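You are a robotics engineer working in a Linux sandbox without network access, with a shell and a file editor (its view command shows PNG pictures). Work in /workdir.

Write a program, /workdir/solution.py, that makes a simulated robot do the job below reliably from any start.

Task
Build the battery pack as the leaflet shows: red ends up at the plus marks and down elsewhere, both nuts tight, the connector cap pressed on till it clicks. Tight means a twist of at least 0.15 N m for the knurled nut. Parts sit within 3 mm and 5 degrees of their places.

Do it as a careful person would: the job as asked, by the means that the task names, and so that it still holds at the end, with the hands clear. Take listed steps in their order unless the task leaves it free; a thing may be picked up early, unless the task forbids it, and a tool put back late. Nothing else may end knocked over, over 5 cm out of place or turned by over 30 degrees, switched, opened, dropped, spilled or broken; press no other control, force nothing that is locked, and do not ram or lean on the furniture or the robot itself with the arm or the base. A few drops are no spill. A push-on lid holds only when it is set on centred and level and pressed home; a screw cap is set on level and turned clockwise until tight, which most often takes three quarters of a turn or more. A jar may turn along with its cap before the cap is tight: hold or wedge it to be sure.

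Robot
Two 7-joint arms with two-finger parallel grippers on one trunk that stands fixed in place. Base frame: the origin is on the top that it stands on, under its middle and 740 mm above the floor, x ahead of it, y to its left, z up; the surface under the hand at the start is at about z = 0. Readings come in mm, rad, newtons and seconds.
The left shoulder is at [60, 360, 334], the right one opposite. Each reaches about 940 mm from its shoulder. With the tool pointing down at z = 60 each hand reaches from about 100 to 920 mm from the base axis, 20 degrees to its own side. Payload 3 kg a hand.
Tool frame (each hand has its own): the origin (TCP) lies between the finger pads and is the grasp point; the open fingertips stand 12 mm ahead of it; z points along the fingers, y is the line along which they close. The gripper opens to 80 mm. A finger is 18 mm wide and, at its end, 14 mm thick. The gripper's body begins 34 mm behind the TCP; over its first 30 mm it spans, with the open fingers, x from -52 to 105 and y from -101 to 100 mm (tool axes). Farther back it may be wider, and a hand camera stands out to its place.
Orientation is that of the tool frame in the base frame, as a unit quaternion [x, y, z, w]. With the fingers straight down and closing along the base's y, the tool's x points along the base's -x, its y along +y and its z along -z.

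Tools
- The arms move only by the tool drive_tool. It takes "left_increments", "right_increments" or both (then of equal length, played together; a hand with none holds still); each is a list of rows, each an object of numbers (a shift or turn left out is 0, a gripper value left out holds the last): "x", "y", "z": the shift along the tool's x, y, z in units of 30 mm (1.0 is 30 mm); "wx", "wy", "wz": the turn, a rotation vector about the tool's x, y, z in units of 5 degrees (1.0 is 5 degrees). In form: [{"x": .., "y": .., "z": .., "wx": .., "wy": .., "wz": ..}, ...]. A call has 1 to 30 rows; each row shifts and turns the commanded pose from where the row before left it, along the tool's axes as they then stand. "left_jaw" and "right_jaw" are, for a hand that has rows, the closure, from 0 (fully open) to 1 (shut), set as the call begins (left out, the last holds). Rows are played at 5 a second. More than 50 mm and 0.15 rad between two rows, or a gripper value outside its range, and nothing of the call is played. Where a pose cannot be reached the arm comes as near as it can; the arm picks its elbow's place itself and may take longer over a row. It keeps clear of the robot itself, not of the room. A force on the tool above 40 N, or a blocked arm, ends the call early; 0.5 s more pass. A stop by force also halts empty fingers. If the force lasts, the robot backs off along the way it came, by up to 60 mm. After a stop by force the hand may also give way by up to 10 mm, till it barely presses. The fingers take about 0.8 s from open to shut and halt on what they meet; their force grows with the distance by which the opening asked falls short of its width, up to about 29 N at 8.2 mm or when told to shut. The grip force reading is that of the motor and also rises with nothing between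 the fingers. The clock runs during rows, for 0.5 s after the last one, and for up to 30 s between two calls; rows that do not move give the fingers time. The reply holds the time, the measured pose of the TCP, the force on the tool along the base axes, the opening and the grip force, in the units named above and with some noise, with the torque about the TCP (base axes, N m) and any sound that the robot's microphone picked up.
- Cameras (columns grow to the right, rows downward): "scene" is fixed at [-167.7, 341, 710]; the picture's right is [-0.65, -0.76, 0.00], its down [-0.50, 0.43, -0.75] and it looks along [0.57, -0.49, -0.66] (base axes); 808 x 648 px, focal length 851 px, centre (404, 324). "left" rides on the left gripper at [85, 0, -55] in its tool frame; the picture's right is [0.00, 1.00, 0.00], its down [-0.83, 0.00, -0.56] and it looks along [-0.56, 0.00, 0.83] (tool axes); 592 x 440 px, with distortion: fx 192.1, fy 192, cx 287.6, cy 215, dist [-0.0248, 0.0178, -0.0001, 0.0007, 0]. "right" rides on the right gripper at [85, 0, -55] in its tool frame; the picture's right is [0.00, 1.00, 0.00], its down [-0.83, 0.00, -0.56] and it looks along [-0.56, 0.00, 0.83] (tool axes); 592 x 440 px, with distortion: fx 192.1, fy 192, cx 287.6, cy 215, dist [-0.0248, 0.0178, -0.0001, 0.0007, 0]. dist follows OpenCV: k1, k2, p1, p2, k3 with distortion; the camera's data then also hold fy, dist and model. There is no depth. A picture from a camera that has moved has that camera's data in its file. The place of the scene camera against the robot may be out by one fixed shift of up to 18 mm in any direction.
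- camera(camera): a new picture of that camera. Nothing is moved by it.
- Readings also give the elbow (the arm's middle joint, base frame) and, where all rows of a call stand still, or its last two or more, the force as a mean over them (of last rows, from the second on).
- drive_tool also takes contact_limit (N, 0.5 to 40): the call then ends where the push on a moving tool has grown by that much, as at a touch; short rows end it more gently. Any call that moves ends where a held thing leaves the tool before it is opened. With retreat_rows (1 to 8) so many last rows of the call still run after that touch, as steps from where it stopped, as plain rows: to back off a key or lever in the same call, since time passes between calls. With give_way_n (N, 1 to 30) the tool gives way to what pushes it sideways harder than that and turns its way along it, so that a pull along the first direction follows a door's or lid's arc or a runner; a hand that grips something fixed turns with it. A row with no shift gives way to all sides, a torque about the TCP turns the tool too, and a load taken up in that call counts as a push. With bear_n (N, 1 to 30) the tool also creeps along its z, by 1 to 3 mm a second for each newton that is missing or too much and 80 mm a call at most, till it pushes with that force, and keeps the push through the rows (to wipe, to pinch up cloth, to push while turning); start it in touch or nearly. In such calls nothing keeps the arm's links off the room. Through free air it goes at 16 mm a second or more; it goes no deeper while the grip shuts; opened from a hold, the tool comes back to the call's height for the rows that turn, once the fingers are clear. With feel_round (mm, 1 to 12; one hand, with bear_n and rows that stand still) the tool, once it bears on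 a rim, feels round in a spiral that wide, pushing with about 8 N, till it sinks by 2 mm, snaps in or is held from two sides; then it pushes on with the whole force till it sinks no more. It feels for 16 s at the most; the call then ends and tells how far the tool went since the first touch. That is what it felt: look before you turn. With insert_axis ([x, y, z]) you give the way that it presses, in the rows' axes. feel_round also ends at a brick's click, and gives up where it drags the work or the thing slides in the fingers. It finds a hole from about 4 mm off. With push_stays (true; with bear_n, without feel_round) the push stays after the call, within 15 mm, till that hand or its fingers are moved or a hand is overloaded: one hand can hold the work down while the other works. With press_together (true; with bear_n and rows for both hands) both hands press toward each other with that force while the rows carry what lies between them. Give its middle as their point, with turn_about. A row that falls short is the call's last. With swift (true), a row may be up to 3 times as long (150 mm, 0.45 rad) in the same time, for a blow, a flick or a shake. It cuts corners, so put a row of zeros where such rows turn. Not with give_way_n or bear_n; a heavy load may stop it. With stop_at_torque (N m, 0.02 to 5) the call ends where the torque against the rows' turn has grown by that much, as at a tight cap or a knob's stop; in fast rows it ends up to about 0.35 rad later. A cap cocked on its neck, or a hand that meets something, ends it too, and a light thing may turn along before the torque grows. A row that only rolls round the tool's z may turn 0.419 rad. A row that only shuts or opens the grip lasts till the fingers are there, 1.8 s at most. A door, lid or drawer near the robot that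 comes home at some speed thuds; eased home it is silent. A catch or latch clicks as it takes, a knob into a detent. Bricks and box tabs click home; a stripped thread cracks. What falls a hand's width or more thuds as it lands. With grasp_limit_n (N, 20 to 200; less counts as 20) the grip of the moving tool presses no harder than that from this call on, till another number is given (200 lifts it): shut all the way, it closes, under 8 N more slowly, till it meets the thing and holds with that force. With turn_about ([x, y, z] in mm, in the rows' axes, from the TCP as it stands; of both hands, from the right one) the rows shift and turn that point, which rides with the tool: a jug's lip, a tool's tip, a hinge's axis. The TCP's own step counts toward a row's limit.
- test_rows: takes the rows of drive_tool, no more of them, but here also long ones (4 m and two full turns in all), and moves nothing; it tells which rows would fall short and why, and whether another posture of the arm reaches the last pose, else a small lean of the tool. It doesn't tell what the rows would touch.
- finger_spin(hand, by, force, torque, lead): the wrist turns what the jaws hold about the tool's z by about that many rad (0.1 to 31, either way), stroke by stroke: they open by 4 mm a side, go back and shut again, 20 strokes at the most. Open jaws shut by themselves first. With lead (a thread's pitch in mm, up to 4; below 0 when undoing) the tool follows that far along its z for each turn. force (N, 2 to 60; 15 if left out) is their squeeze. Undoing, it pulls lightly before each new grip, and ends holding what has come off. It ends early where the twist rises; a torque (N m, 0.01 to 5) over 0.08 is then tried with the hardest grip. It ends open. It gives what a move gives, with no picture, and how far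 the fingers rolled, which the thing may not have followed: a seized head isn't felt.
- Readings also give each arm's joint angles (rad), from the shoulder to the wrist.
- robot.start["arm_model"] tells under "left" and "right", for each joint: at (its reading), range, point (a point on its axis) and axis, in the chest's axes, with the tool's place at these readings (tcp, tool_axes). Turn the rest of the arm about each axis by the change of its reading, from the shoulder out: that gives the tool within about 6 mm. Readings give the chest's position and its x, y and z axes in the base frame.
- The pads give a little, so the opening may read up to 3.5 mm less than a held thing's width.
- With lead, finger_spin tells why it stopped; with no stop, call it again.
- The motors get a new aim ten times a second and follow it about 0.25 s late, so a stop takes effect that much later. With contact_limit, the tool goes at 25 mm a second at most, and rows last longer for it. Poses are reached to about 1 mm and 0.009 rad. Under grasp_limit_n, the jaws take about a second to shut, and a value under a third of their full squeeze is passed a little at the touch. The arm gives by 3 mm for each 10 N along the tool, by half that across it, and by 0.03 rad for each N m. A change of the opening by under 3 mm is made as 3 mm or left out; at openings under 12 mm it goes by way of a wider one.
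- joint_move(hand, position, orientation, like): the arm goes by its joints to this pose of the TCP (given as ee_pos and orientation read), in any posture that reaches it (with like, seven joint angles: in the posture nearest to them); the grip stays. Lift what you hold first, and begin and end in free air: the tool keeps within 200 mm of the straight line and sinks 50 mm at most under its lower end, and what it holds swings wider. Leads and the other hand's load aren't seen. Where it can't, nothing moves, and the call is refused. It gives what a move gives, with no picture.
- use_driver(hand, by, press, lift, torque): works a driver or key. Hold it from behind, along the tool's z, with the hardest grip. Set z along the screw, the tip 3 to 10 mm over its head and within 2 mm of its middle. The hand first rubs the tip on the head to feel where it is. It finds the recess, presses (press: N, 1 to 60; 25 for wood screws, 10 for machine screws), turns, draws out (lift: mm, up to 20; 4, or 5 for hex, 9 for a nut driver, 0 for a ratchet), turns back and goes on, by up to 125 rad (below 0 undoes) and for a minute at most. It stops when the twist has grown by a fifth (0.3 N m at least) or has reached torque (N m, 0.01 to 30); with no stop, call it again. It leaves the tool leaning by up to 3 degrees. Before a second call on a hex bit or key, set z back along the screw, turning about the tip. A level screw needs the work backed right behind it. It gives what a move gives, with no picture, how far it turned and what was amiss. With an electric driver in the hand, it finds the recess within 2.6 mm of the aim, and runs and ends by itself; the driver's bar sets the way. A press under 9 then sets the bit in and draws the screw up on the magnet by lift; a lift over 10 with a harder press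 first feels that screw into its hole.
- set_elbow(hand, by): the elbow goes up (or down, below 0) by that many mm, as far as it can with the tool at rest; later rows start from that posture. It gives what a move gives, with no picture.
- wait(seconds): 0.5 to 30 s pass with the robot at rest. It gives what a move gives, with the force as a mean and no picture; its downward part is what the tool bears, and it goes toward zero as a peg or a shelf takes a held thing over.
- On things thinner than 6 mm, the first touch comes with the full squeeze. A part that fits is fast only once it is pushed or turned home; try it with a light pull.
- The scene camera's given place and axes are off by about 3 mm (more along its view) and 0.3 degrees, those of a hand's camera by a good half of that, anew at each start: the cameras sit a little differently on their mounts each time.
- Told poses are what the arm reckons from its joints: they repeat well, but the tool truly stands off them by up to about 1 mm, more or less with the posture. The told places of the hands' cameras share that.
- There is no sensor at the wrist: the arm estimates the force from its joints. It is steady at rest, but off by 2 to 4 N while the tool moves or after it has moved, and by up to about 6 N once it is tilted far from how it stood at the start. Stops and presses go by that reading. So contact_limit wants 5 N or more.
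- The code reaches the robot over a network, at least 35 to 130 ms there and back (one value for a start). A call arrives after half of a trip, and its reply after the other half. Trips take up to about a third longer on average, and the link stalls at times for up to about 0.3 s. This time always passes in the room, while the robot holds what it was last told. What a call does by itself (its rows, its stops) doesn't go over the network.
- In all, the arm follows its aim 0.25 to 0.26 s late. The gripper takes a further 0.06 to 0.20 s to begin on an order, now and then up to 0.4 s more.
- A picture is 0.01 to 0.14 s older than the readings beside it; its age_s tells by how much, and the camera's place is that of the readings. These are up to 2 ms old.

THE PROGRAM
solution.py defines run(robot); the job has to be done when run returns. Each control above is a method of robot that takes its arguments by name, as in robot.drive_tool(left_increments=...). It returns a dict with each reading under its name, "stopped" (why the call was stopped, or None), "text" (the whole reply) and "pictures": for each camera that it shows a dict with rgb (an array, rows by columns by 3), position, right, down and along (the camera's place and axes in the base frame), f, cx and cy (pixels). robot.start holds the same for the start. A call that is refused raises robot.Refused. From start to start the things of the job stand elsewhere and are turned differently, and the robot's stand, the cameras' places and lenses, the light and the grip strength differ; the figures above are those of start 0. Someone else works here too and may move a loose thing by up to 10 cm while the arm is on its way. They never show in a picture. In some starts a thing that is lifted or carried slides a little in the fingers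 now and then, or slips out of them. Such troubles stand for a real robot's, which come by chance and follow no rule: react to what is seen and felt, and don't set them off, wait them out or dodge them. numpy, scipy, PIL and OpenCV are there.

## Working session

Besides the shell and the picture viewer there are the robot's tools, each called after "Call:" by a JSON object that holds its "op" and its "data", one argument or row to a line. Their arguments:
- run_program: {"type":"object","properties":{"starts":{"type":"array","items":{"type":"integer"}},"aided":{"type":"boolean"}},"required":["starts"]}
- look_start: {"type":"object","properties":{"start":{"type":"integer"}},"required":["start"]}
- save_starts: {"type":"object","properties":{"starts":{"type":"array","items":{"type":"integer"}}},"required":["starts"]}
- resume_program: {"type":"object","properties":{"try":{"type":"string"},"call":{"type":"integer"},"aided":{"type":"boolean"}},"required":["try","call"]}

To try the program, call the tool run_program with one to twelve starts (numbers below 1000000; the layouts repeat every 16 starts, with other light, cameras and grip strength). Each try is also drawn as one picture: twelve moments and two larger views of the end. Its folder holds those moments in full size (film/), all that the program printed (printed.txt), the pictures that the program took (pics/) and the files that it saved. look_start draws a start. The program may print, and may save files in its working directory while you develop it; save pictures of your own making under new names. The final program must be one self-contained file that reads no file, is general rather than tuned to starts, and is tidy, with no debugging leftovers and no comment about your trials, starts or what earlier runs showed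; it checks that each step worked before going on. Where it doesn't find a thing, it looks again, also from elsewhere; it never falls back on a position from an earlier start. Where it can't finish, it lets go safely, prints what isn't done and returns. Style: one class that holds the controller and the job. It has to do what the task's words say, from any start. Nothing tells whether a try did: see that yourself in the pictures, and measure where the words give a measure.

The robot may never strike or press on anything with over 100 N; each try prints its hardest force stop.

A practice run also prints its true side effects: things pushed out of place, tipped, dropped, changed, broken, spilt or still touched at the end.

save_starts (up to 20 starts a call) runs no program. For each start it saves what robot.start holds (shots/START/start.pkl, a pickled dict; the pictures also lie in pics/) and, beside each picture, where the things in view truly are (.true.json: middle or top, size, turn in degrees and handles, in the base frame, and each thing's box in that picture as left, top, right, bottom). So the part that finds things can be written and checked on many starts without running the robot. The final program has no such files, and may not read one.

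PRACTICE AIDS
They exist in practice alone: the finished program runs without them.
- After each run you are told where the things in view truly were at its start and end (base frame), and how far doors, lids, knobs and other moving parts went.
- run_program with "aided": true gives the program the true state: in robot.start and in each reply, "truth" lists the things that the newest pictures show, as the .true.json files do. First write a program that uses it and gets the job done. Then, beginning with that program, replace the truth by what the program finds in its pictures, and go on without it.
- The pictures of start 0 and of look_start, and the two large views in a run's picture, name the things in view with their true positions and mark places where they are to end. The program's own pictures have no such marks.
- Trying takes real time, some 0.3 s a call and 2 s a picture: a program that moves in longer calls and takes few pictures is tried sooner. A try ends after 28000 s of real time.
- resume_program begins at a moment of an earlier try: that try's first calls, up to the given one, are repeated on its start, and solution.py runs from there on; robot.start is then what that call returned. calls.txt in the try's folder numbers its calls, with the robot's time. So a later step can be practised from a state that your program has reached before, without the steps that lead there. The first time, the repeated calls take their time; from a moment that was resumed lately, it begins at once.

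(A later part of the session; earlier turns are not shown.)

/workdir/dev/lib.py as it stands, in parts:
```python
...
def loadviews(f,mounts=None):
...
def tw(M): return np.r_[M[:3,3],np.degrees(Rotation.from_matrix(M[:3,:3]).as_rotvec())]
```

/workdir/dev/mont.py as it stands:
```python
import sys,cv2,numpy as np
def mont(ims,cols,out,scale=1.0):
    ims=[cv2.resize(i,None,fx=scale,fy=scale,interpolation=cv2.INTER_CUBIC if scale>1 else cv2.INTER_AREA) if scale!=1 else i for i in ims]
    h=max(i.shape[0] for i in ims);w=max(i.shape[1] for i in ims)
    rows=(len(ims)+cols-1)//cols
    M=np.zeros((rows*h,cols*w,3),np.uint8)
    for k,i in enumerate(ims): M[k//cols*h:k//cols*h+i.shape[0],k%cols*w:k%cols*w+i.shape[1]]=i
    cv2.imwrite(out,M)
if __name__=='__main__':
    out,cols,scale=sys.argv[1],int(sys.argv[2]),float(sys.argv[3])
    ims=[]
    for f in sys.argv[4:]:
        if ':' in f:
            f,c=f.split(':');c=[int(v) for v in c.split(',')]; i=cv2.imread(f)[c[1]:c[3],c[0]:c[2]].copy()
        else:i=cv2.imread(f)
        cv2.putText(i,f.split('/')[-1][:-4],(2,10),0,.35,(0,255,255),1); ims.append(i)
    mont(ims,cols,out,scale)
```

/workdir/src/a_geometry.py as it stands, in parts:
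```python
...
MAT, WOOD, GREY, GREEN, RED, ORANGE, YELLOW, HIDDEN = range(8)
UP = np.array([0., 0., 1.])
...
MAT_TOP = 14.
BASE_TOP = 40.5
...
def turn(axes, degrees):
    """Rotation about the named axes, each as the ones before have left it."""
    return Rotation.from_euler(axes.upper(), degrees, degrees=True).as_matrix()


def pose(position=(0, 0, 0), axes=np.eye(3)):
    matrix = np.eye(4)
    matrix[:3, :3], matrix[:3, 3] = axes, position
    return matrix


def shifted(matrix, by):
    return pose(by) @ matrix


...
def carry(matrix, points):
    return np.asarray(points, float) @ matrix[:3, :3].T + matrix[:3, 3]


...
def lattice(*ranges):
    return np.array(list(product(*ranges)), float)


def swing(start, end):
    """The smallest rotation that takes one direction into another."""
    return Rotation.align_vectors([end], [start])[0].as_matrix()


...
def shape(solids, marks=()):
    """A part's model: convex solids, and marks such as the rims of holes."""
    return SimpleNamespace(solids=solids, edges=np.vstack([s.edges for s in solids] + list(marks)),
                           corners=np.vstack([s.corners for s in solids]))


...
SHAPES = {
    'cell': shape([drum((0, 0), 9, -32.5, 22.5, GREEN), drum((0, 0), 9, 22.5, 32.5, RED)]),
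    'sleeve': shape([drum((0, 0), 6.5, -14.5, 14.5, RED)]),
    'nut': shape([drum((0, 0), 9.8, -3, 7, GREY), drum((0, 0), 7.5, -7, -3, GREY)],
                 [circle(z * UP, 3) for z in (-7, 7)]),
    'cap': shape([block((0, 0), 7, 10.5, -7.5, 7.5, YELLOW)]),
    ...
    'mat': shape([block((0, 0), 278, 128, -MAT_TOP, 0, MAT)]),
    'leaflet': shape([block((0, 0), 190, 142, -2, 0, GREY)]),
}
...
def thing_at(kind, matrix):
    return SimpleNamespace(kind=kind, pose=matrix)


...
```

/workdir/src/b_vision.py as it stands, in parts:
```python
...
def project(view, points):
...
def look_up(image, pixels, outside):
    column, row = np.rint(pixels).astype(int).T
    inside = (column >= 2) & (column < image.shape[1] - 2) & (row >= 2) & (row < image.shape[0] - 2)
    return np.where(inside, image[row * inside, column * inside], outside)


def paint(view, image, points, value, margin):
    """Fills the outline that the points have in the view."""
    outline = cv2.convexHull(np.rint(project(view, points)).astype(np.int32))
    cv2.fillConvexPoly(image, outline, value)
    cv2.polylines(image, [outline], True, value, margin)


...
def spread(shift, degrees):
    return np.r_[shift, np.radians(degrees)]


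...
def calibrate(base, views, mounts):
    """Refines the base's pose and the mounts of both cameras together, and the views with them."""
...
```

View /workdir/v/b.png

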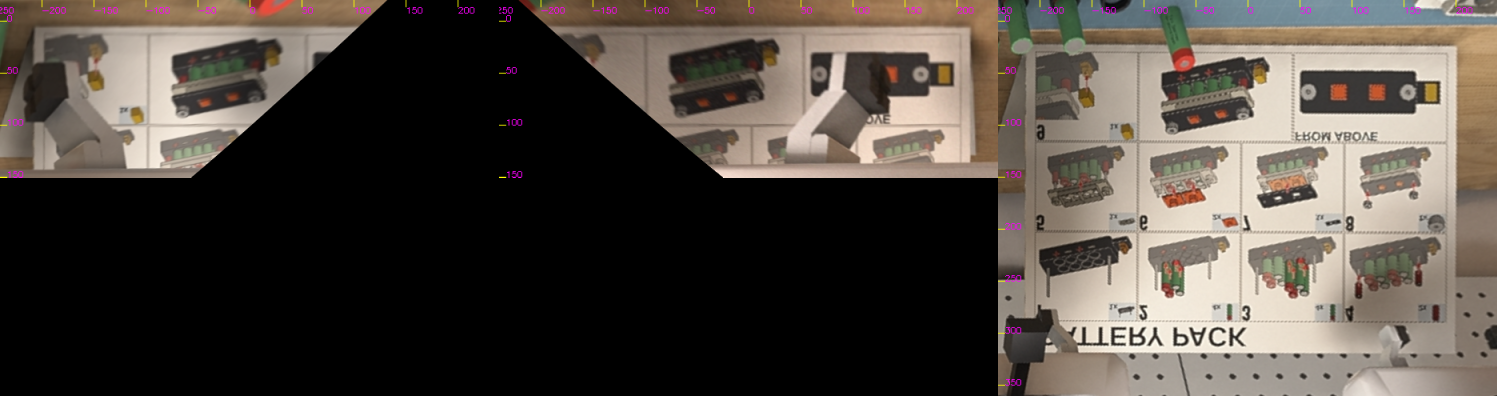

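```bash
cd /workdir/src; sed -i "s/'leaflet': shape(\[block((0, 0), 190, 142, -2, 0, GREY)\])/'leaflet': shape([block((0, 154), 210, 149, -2, 0, GREY)])/" a_geometry.py; cat > c_finding.py <<'E'


# ---------------------------------------------------------------- finding things

AREA = np.array([(40., -640.), (720., 560.)])
VOXEL = 3.
KINDS = {'cell': (GREEN, 8, 35), 'bridge': (ORANGE, 2, 32), 'sleeve': (RED, 2, 18), 'cap': (YELLOW, 1, 16),
         'collar': (GREY, 1, 75), 'cover': (GREY, 1, 75), 'nut': (GREY, 2, 14)}  # colour, number, radius
STANCES = {'cell': ((0, 0, 1), (0, 0, -1), (1, 0, 0)), 'sleeve': ((0, 0, 1), (1, 0, 0)),
           'nut': ((0, 0, 1), (0, 0, -1), (1, 0, 0)), 'cap': ((0, 0, 1), (0, 1, 0), (1, 0, 0), (0, 0, -1)),
           'bridge': ((0, 0, 1),), 'collar': ((0, 0, 1),), 'cover': ((0, 0, 1),)}  # own axes that can point up
ROUND = ('cell', 'sleeve', 'nut')


def ground(step):
    """Points of the table's plane over the working area, as rows (x) by columns (y)."""
    x, y = np.meshgrid(*(np.arange(*ends, step) for ends in AREA.T), indexing='ij')
    return np.stack([x, y, 0 * x], -1)


def share_of(views, height, colours):
    """For each spot of a level plane, the share of the views that see it in one of the colours."""
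    spots = ground(2)
    seen = np.array([look_up(v.colours, project(v, spots.reshape(-1, 3) + height * UP), HIDDEN) for v in views])
    share = np.isin(seen, colours).sum(0) / np.maximum((seen != HIDDEN).sum(0), 1)
    return share.reshape(spots.shape[:2]).astype(np.float32)


def best_oblong(share, half, rim, yaws):
    """Where an oblong is best filled, with its rim (-x, +x, -y, +y) left empty: the score and a level pose."""
    size = int(np.hypot(*half) + max(rim)) // 2
    offsets = 2 * lattice(*[range(-size, size + 1)] * 2, (0,))
    best = (-np.inf, None)
    for yaw in yaws:
        x, y, _ = (offsets @ turn('z', yaw)).T
        inner = (np.abs(x) <= half[0]) & (np.abs(y) <= half[1])
        outer = ((x > -half[0] - rim[0]) & (x < half[0] + rim[1])
                 & (y > -half[1] - rim[2]) & (y < half[1] + rim[3]) & ~inner)
        kernel = (inner / inner.sum() - outer / outer.sum()).reshape(2 * size + 1, -1).astype(np.float32)
        _, score, _, (column, row) = cv2.minMaxLoc(cv2.filter2D(share, -1, kernel, borderType=cv2.BORDER_CONSTANT))
        if score > best[0]:
            best = (score, pose((*(AREA[0] + (2 * row, 2 * column)), 0), turn('z', yaw)))
    return best


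def find_base(views):
    """The pack's base, which stands in the middle of the mat with its connector toward one end."""
    share = share_of(views, MAT_TOP, [MAT])
    yaws = range(0, 180, 6)
    for around in (np.arange(-4, 4.1, .5), ()):
        score, middle = best_oblong(share, (275, 125), (12,) * 4, yaws)
        yaws = np.degrees(np.arctan2(middle[1, 0], middle[0, 0])) + np.array(around)
    if score < .4:
        return None
    ends = [thing_at('base', shifted(middle, BASE_TOP * UP) @ pose(axes=turn('z', yaw))) for yaw in (0, 180)]
    return max(ends, key=lambda base: sum(
        (look_up(v.colours, project(v, carry(base.pose, SHAPES['base'].solids[1].skin)), HIDDEN) == YELLOW).sum()
        for v in views))


def find_leaflet(views, base):
    """The leaflet, by its lower edge beyond the mat."""
    share = share_of(views, 4, [GREY, GREEN, RED, ORANGE, YELLOW])
    share[ground(2)[..., 0] < base.pose[0, 3] + 120] = 0
    score, strip = best_oblong(share, (210, 8), (14, 14, 12, 0), np.arange(-102, -77, 1.5))
    if score < .4:
        return None
    return fit(thing_at('leaflet', strip @ pose((0, -11, 0), turn('x', 60))), views, RESTING)


def mat_under(base):
    return thing_at('mat', shifted(base.pose, (MAT_TOP - base.pose[2, 3]) * UP))


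def inside(thing, points, margin):
    local = carry(np.linalg.inv(thing.pose), points)
    return np.any([(local @ s.planes[:, :3].T - s.planes[:, 3]).max(-1) < margin
                   for s in SHAPES[thing.kind].solids], axis=0)


def floor_at(mat, points, margin=0):
    """The height of the mat or the table under the points."""
    return MAT_TOP * inside(mat, np.asarray(points) * [1, 1, 0] + UP * MAT_TOP / 2, margin)


def carve(views, mat, known, doubt):
    """Voxels that few views see through to the floor, with the number of views that give each colour.

    What the views show of the known things speaks neither for nor against a voxel.
    """
    spots = ground(VOXEL).reshape(-1, 3)
    spots[:, 2] = floor_at(mat, spots)
    points = (spots + (np.arange(3, 90, VOXEL)[:, None, None] * UP)).reshape(-1, 3).astype(np.float32)
    votes = np.zeros((len(points), 8), np.uint8)
    for view in views:
        colours = view.colours.copy()
        covered = np.zeros_like(colours)
        for thing in known:
            for solid in SHAPES[thing.kind].solids:
                corners = carry(thing.pose, solid.corners)
                paint(view, covered, (corners[:, None] + corners).reshape(-1, 3) / 2, 1 + (thing.kind == 'leaflet'), 5)
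        colours[((covered == 1) & (colours > WOOD)) | ((covered == 2) & (colours == GREY))] = HIDDEN
        votes[np.arange(len(points)), look_up(colours, project(view, points), HIDDEN)] += 1
        keep = votes[:, MAT] + votes[:, WOOD] <= doubt
        points, votes = points[keep], votes[keep]
    support = votes[:, GREY:HIDDEN].sum(1)
    keep = support >= np.maximum(2, 3 * (votes[:, MAT] + votes[:, WOOD]))
    return points[keep].astype(float), votes[keep]


def standing(kind, up, yaw, spot):
    """The pose of a part that rests on the spot with one of its own axes up."""
    axes = turn('z', yaw) @ swing(up, UP)
    return pose(spot - UP * (SHAPES[kind].corners @ axes[2]).min(), axes)


def score(thing):
    return thing.edges * (.3 + .7 * thing.colour)


def identify(kind, cloud, views, mat, others):
    """The pose of a part that best explains a cloud of voxels: a resting one unless a tumbled one is much better."""
    middle = cloud.mean(0)
    axes = np.linalg.svd(cloud - middle, full_matrices=False)[2]
    heading = np.degrees(np.arctan2(axes[0, 1], axes[0, 0]))
    resting, tumbled = [], []
    for level in {float(floor_at(mat, middle, margin)) for margin in (-6, 6)}:
        for up in STANCES[kind][:2 if kind == 'cap' else 3]:
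            if kind in ROUND:
                yaws = (0,) if up[2] else np.arange(0, 360, 45) if kind == 'nut' else (heading, heading + 180)
            else:
                yaws = np.arange(0, 90 if kind == 'bridge' else 180, 30)
            resting += [standing(kind, up, yaw, middle * [1, 1, 0] + level * UP) for yaw in yaws]
    if kind == 'cell':
        ends = [sign * axes[0] for sign in (-1, 1)]
        tumbled = [pose(middle + 5 * end, swing(UP, end)) for end in ends]
        resting = [shifted(p, 5 * p[:3, 2] * [1, 1, 0]) for p in resting]
    elif kind == 'bridge':
        normal = axes[2] * np.sign(axes[2, 2])
        tumbled = [pose(middle + 2 * normal, swing(UP, normal) @ turn('z', yaw)) for yaw in (0, 30, 60)]
    else:
        tumbled = [pose(middle, p[:3, :3]) for p in resting]
    found = []
    for poses, freedom, merit in ((resting, RESTING, 1), (tumbled, TUMBLED, .85)):
        rough = [fit(thing_at(kind, p), views[:5], freedom, others, reaches=(4, 3, 2)) for p in poses]
        for guess in sorted(rough, key=score)[-2:]:
            part = fit(guess, views, freedom, others, reaches=(3, 2, 2, 1.5))
            part.resting = freedom is RESTING
            found.append((merit * score(part), part))
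    return max(found, key=lambda pair: pair[0])[1]


def best_views(views, point, count):
    """The nearest views that show the point."""
    showing = [v for v in views if look_up(v.colours, project(v, point), HIDDEN) != HIDDEN]
    return sorted(showing, key=lambda v: np.linalg.norm(v.pose[:3, 3] - point))[:count]


def nearby(things, point, radius):
    return [t for t in things if np.linalg.norm(carry(t.pose, SHAPES[t.kind].corners) - point, axis=1).min() < radius]


def find_plates(kinds, cloud, views, mat, others):
    """The collar and the cover, among the grey oblongs of their size."""
    share = np.zeros(ground(2).shape[:2], np.float32)
    share[tuple(((cloud[:, :2] - AREA[0]) / 2).astype(int).T)] = 1
    share = cv2.morphologyEx(share, cv2.MORPH_CLOSE, np.ones((3, 3)))
    found = []
    for _ in range(len(kinds) + 2):
        fill, spot = best_oblong(share, (70, 26), (10,) * 4, range(0, 180, 4))
        if fill < .25:
            break
        share[inside(thing_at('cover', spot), ground(2), 5)] = 0
        seen = best_views(views, spot[:3, 3] + 25 * UP, 8)
        for kind, raised in product(kinds, (0, 8)):
            start = shifted(standing(kind, UP, 0, np.zeros(3)), (floor_at(mat, spot[:3, 3]) + raised) * UP)
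            part = fit(thing_at(kind, spot @ start), seen, spread((5, 5, 3), (3, 3, 5)), others,
                       reaches=(6, 5, 4, 3, 2, 2, 1.5))
            part.resting = part.pose[2, 2] > np.cos(np.radians(3))
            found.append(part)
    parts = []
    for part in sorted(found, key=score, reverse=True):
        if score(part) > .3 and all(p.kind != part.kind and not inside(p, part.pose[:3, 3], 10) for p in parts):
            parts.append(part)
    return parts


def find_parts(views, mat, fixed, wanted):
    """The loose parts, at most as many of each kind as are wanted."""
    points, votes = carve(views, mat, [t for t in fixed if t.kind == 'leaflet'], 2)
    colour = GREY + (votes[:, GREY:HIDDEN] * [1, 1.5, 1.5, 1.5, 1.5]).argmax(1)
    free = np.ones(len(points), bool)
    for thing in fixed:
        if thing.kind == 'leaflet':
            local = carry(np.linalg.inv(thing.pose), points)
            free &= (np.abs(local[:, 0]) > 250) | (local[:, 2] > 4)
        else:
            free &= ~inside(thing, points, 3)
    parts = []
    for kind, (own_colour, _, radius) in KINDS.items():
        if kind == 'collar':
            found = find_plates([k for k in ('collar', 'cover') if wanted[k]], points[free & (colour == GREY)],
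                                views, mat, fixed)
        elif kind == 'cover' or not wanted[kind]:
            continue
        else:
            found = []
            for cloud in clusters(points[free & (colour == own_colour)], kind)[:wanted[kind] + 4]:
                middle = cloud.mean(0)
                found.append(identify(kind, cloud, best_views(views, middle, 9), mat,
                                      nearby(fixed + parts, middle, 70)))
            found = sorted((p for p in found if score(p) > .25), key=score, reverse=True)
            found = [p for i, p in enumerate(found)
                     if not any(inside(q, p.pose[:3, 3], 2) for q in found[:i])][:wanted[kind]]
        for part in found:
            free &= ~inside(part, points, 6)
        parts += found
    return parts


def clusters(points, kind):
    """Clouds of voxels of about a part's size, the most fitting first."""
    if not len(points):
        return []
    solids = SHAPES[kind].solids
    volume = sum(np.prod(np.ptp(s.corners, axis=0)) for s in solids) / VOXEL ** 3
    index = np.rint((points - points.min(0)) / VOXEL).astype(int)
    grid = np.zeros(index.max(0) + 1, bool)
    grid[tuple(index.T)] = True
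    thick = ndimage.uniform_filter(grid.astype(np.float32), 3, mode='constant') > .45
    labels = ndimage.label(thick)[0][tuple(index.T)]
    clouds = []
    for label in np.flatnonzero(np.bincount(labels) > .15 * volume):
        cloud = points[labels == label]
        while label and .15 * volume < len(cloud) < 8 * volume:
            core = cloud[np.argmin(np.linalg.norm(cloud - cloud.mean(0), axis=1))]
            near = np.linalg.norm(cloud - core, axis=1) < 1.25 * KINDS[kind][2]
            clouds.append(cloud[near])
            cloud = cloud[~near]
    return sorted((c for c in clouds if len(c) > .15 * volume), key=lambda c: abs(np.log(len(c) / volume)))


def find_clutter(views, mat, known):
    """Points of whatever else stands about."""
    points, _ = carve(views, mat, known, 0)
    for thing in known:
        points = points[~inside(thing, points, 4)]
    return points
E
cd ../dev; cat > t3.py <<'E'
from lib import *
ims=[];H=[]
for s in map(int,sys.argv[1:]):
    V,T=loadviews('/workdir/runs/009_start%d/xp.pkl'%s);t0=time.time()
    base=find_base(V[:2]);b0=tw(base.pose);calibrate(base,V,{'left':pose(),'right':pose()});lf=find_leaflet(V,base);mat=mat_under(base);t1=time.time()
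    parts=find_parts(V,mat,[base,lf],{k:v[1] for k,v in KINDS.items()});t2=time.time()
    cl=find_clutter(V,mat,[base,lf]+parts)
    print('start',s,b0[[0,1,5]],tw(base.pose)[[0,1,5]],'leaf',lf.pose[:2,3],round(score(lf),2),len(parts),np.round([t1-t0,t2-t1,time.time()-t2],1))
    out=[]
    for p in parts:
        c=[t for t in T if t['name'].endswith(p.kind)];t=min(c,key=lambda t:np.linalg.norm(t['centre']-p.pose[:3,3])) if c else None
        tilt=np.degrees(np.arccos(np.clip(p.pose[2,2],-1,1)));e=np.linalg.norm(t['centre']-p.pose[:3,3]) if t else -1
        bad=not t or e>1.5 or abs(tilt-t['tilt'])>3
        out.append(('%s %.2f/%.2f e%.1f'%(p.kind,p.edges,p.colour,e))+(' !%s t%d/%s'%(p.pose[:3,3].round(),tilt,t and t['tilt']) if bad else '') if bad or score(p)<.55 else '')
    print('   ',' | '.join(o for o in out if o))
    h=np.zeros(ground(2).shape[:2]);np.maximum.at(h,tuple(((cl[:,:2]-AREA[0])/2).astype(int).T),cl[:,2]);h=cv2.dilate(h,np.ones((2,2)));im=cv2.applyColorMap((h*2.4).astype(np.uint8),cv2.COLORMAP_JET);im[h==0]=255
    for p in parts+[base,lf,mat]: cv2.polylines(im,[cv2.convexHull(((carry(p.pose,SHAPES[p.kind].corners)[:,:2]-AREA[0])/2)[:,::-1].astype(np.int32))],True,(0,0,0))
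    H.append(im)
mont(H,3,'/workdir/v/a.png')
E
python t3.py 0 1 2 4 6 7 8 10
```

```text
start 0 [340.  -70.  -89.5] [340.44 -70.36 -89.9 ] leaf [ 494.54 -106.54] 0.79 15 [ 1.4 12.7  1.8]
    cell 0.68/0.29 e1.1 | cell 0.65/0.32 e1.1 | cell 0.62/0.34 e1.1 | cell 0.60/0.33 e1.2 | bridge 0.35/0.87 e7.8 ![ 200. -364.   12.] t29/0 | bridge 0.34/0.66 e8.3 ![255. -79.  21.] t0/0 | sleeve 0.73/0.55 e1.0 | cap 0.62/0.96 e1.2 ![ 176. -173.    7.] t0/180 | cover 0.42/0.78 e10.1 ![ 344. -282.   25.] t0/0 | nut 0.70/0.67 e0.8 | nut 0.59/0.57 e0.9
start 1 [338. -70. -90.] [340.57 -70.37 -89.92] leaf [515.73 -77.81] 0.77 15 [ 1.4 14.   2. ]
    cell 0.71/0.67 e1.1 | cell 0.59/0.30 e1.0 | cell 0.51/0.33 e1.2 ![424. 132.  46.] t0/180 | cell 0.49/0.33 e1.1 ![424.  86.  46.] t0/180 | bridge 0.38/0.93 e2.2 ![201. -18.  18.] t35/22 | bridge 0.32/0.76 e2.6 ![ 249. -320.   21.] t0/0 | sleeve 0.65/0.66 e0.8 | cap 0.75/0.90 e-1.0 ![ 227. -164.   21.] t0/None | cover 0.41/0.79 e6.3 ![ 345. -278.   24.] t1/0 | collar 0.39/0.79 e211.9 ![338. -77.  26.] t9/0 | nut 0.66/0.66 e0.9 | nut 0.59/0.59 e0.9
start 2 [292. -22. -90.] [289.98 -20.79 -90.1 ] leaf [465.24 -53.51] 0.71 16 [ 1.5 14.1  2.1]
    cell 0.70/0.84 e1.5 ![360. -86.  46.] t0/0 | cell 0.55/0.27 e1.0 | cell 0.47/0.35 e1.6 ![374. 135.  46.] t0/180 | cell 0.48/0.32 e1.7 ![312. 227.  46.] t0/180 | cell 0.48/0.32 e1.3 ![374. 181.  46.] t0/180 | bridge 0.45/0.87 e1.8 ![164. 156.  22.] t0/0 | bridge 0.36/0.90 e0.6 ![ 190. -305.   19.] t34/25 | sleeve 0.51/0.41 e1.0 | sleeve 0.61/0.23 e3.1 ![348. 274.   6.] t89/90 | cap 0.62/0.93 e-1.0 ![147. -53.   8.] t0/None | cover 0.59/0.83 e1.2 | collar 0.36/0.89 e4.2 ![ 388. -247.   25.] t7/0 | nut 0.61/0.73 e0.7 | nut 0.58/0.63 e0.5
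start 4 [ 340. -120.  -90.] [ 339.84 -120.43  -90.04] leaf [ 516.83 -120.42] 0.73 17 [ 1.5 14.1  1.9]
    cell 0.36/0.83 e2.4 ![502.   5.  26.] t79/60 | cell 0.59/0.32 e1.4 | cell 0.59/0.30 e1.0 | cell 0.57/0.31 e1.0 | cell 0.55/0.30 e1.4 | bridge 0.43/0.97 e3.0 ![ 472. -380.   19.] t34/28 | bridge 0.42/0.79 e3.9 ![ 263. -378.   21.] t0/0 | sleeve 0.68/0.67 e0.5 | cap 0.68/0.84 e-1.0 ![ 237. -138.   22.] t0/None | cover 0.36/0.86 e13.2 ![ 344. -335.   25.] t1/0 | nut 0.61/0.69 e0.4 | nut 0.64/0.55 e0.5
start 6 [340. -72. -90.] [340.33 -69.83 -89.91] leaf [ 508.5  -188.51] 0.83 17 [ 1.4 12.9  2. ]
    cell 0.62/0.48 e1.4 | cell 0.56/0.43 e1.4 | cell 0.64/0.33 e1.4 | cell 0.62/0.31 e1.1 | cell 0.62/0.29 e1.2 | cell 0.58/0.33 e1.4 | bridge 0.47/0.74 e0.7 | bridge 0.35/0.87 e4.2 ![ 192. -257.   14.] t30/20 | sleeve 0.69/0.58 e0.9 | cap 0.75/0.92 e-1.0 ![ 274. -191.   21.] t0/None | cover 0.39/0.83 e10.2 ![ 344. -282.   25.] t0/0 | collar 0.38/0.85 e165.6 ![337. -77.  27.] t9/0 | nut 0.65/0.57 e0.5 | nut 0.64/0.57 e0.5
start 7 [338. -68. -90.] [340.17 -69.69 -89.94] leaf [516.53 -69.71] 0.67 16 [ 1.5 14.   1.9]
    cell 0.67/0.32 e1.1 | cell 0.66/0.33 e1.0 | cell 0.63/0.30 e1.1 | cell 0.59/0.32 e1.3 | cell 0.32/0.79 e5.6 ![ 497. -180.   32.] t0/0 | bridge 0.48/0.73 e1.6 ![ 278. -202.   21.] t0/0 | bridge 0.35/0.89 e9.6 ![ 231. -294.   28.] t26/0 | cap 0.78/0.90 e-1.0 ![ 283. -117.   21.] t0/None | cover 0.39/0.83 e10.1 ![ 344. -282.   25.] t0/0 | collar 0.38/0.82 e212.9 ![337. -77.  28.] t9/0 | nut 0.68/0.67 e0.5 | nut 0.64/0.62 e0.3
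start 8 [338. -70. -90.] [340.13 -69.53 -89.9 ] leaf [508.97 -70.85] 0.77 16 [ 1.5 14.2  1.9]
    cell 0.70/0.90 e1.6 ![362. 132.  45.] t0/0 | cell 0.69/0.33 e1.3 | cell 0.65/0.32 e1.2 | cell 0.62/0.33 e1.3 | cell 0.65/0.28 e1.3 | bridge 0.67/0.69 e0.8 | bridge 0.34/0.88 e11.3 ![ 241. -370.   15.] t33/0 | cap 0.77/0.83 e-1.0 ![ 190. -116.   11.] t90/None | collar 0.40/0.78 e213.1 ![337. -77.  27.] t7/0 | cover 0.40/0.74 e8.1 ![ 344. -278.   20.] t2/0 | nut 0.58/0.76 e0.7
start 10 [338. -70. -90.] [339.78 -70.25 -89.95] leaf [515.75 -70.21] 0.81 16 [ 1.5 13.8  1.9]
    cell 0.69/0.60 e0.8 | cell 0.61/0.32 e1.3 | cell 0.61/0.31 e1.0 | cell 0.57/0.32 e1.3 | cell 0.58/0.29 e1.1 | bridge 0.68/0.67 e0.4 | bridge 0.44/0.77 e5.6 ![ 267. -303.   22.] t0/0 | sleeve 0.65/0.39 e0.5 | cap 0.69/0.90 e-1.0 ![193. -99.   7.] t0/None | cover 0.39/0.76 e9.4 ![ 344. -281.   25.] t1/0 | nut 0.66/0.67 e0.3 | nut 0.66/0.59 e0.4
```

View /workdir/v/a.png

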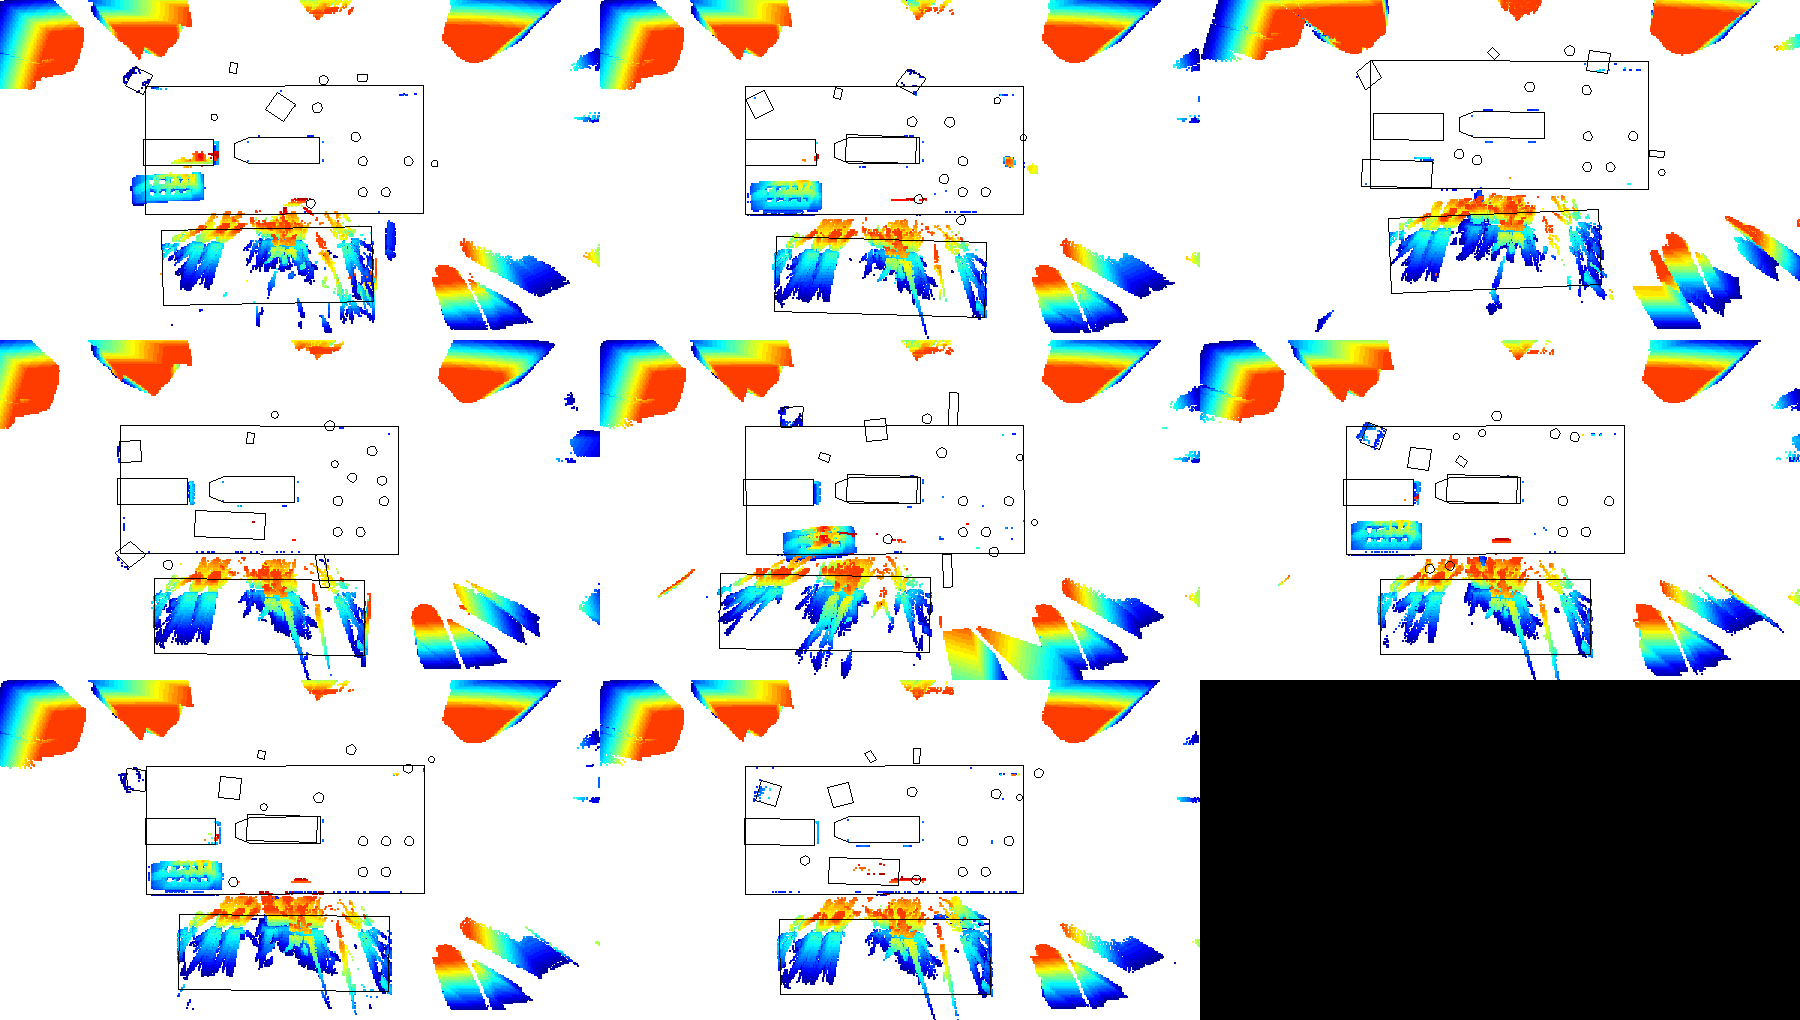

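```bash
cd /workdir; ls; ls src dev; wc -l src/* dev/*.py
```

```text
dev
pics
runs
shots
solution.py
src
start0
v
dev:
c1.py
cal0.pkl
cal1.pkl
cal10.pkl
cal2.pkl
cal4.pkl
cal6.pkl
cal7.pkl
cal8.pkl
fitgeo.py
g1.py
g2.py
geo.py
kin.py
lib.py
mont.py
s0.py
t1.py
t2.py
t3.py
xbase.py

src:
a_geometry.py
b_vision.py
c_finding.py
  182 src/a_geometry.py
  193 src/b_vision.py
  248 src/c_finding.py
   41 dev/c1.py
   67 dev/fitgeo.py
   16 dev/g1.py
   43 dev/g2.py
   34 dev/geo.py
   26 dev/kin.py
   25 dev/lib.py
   17 dev/mont.py
    5 dev/s0.py
   11 dev/t1.py
   22 dev/t2.py
   19 dev/t3.py
  102 dev/xbase.py
 1051 total
```

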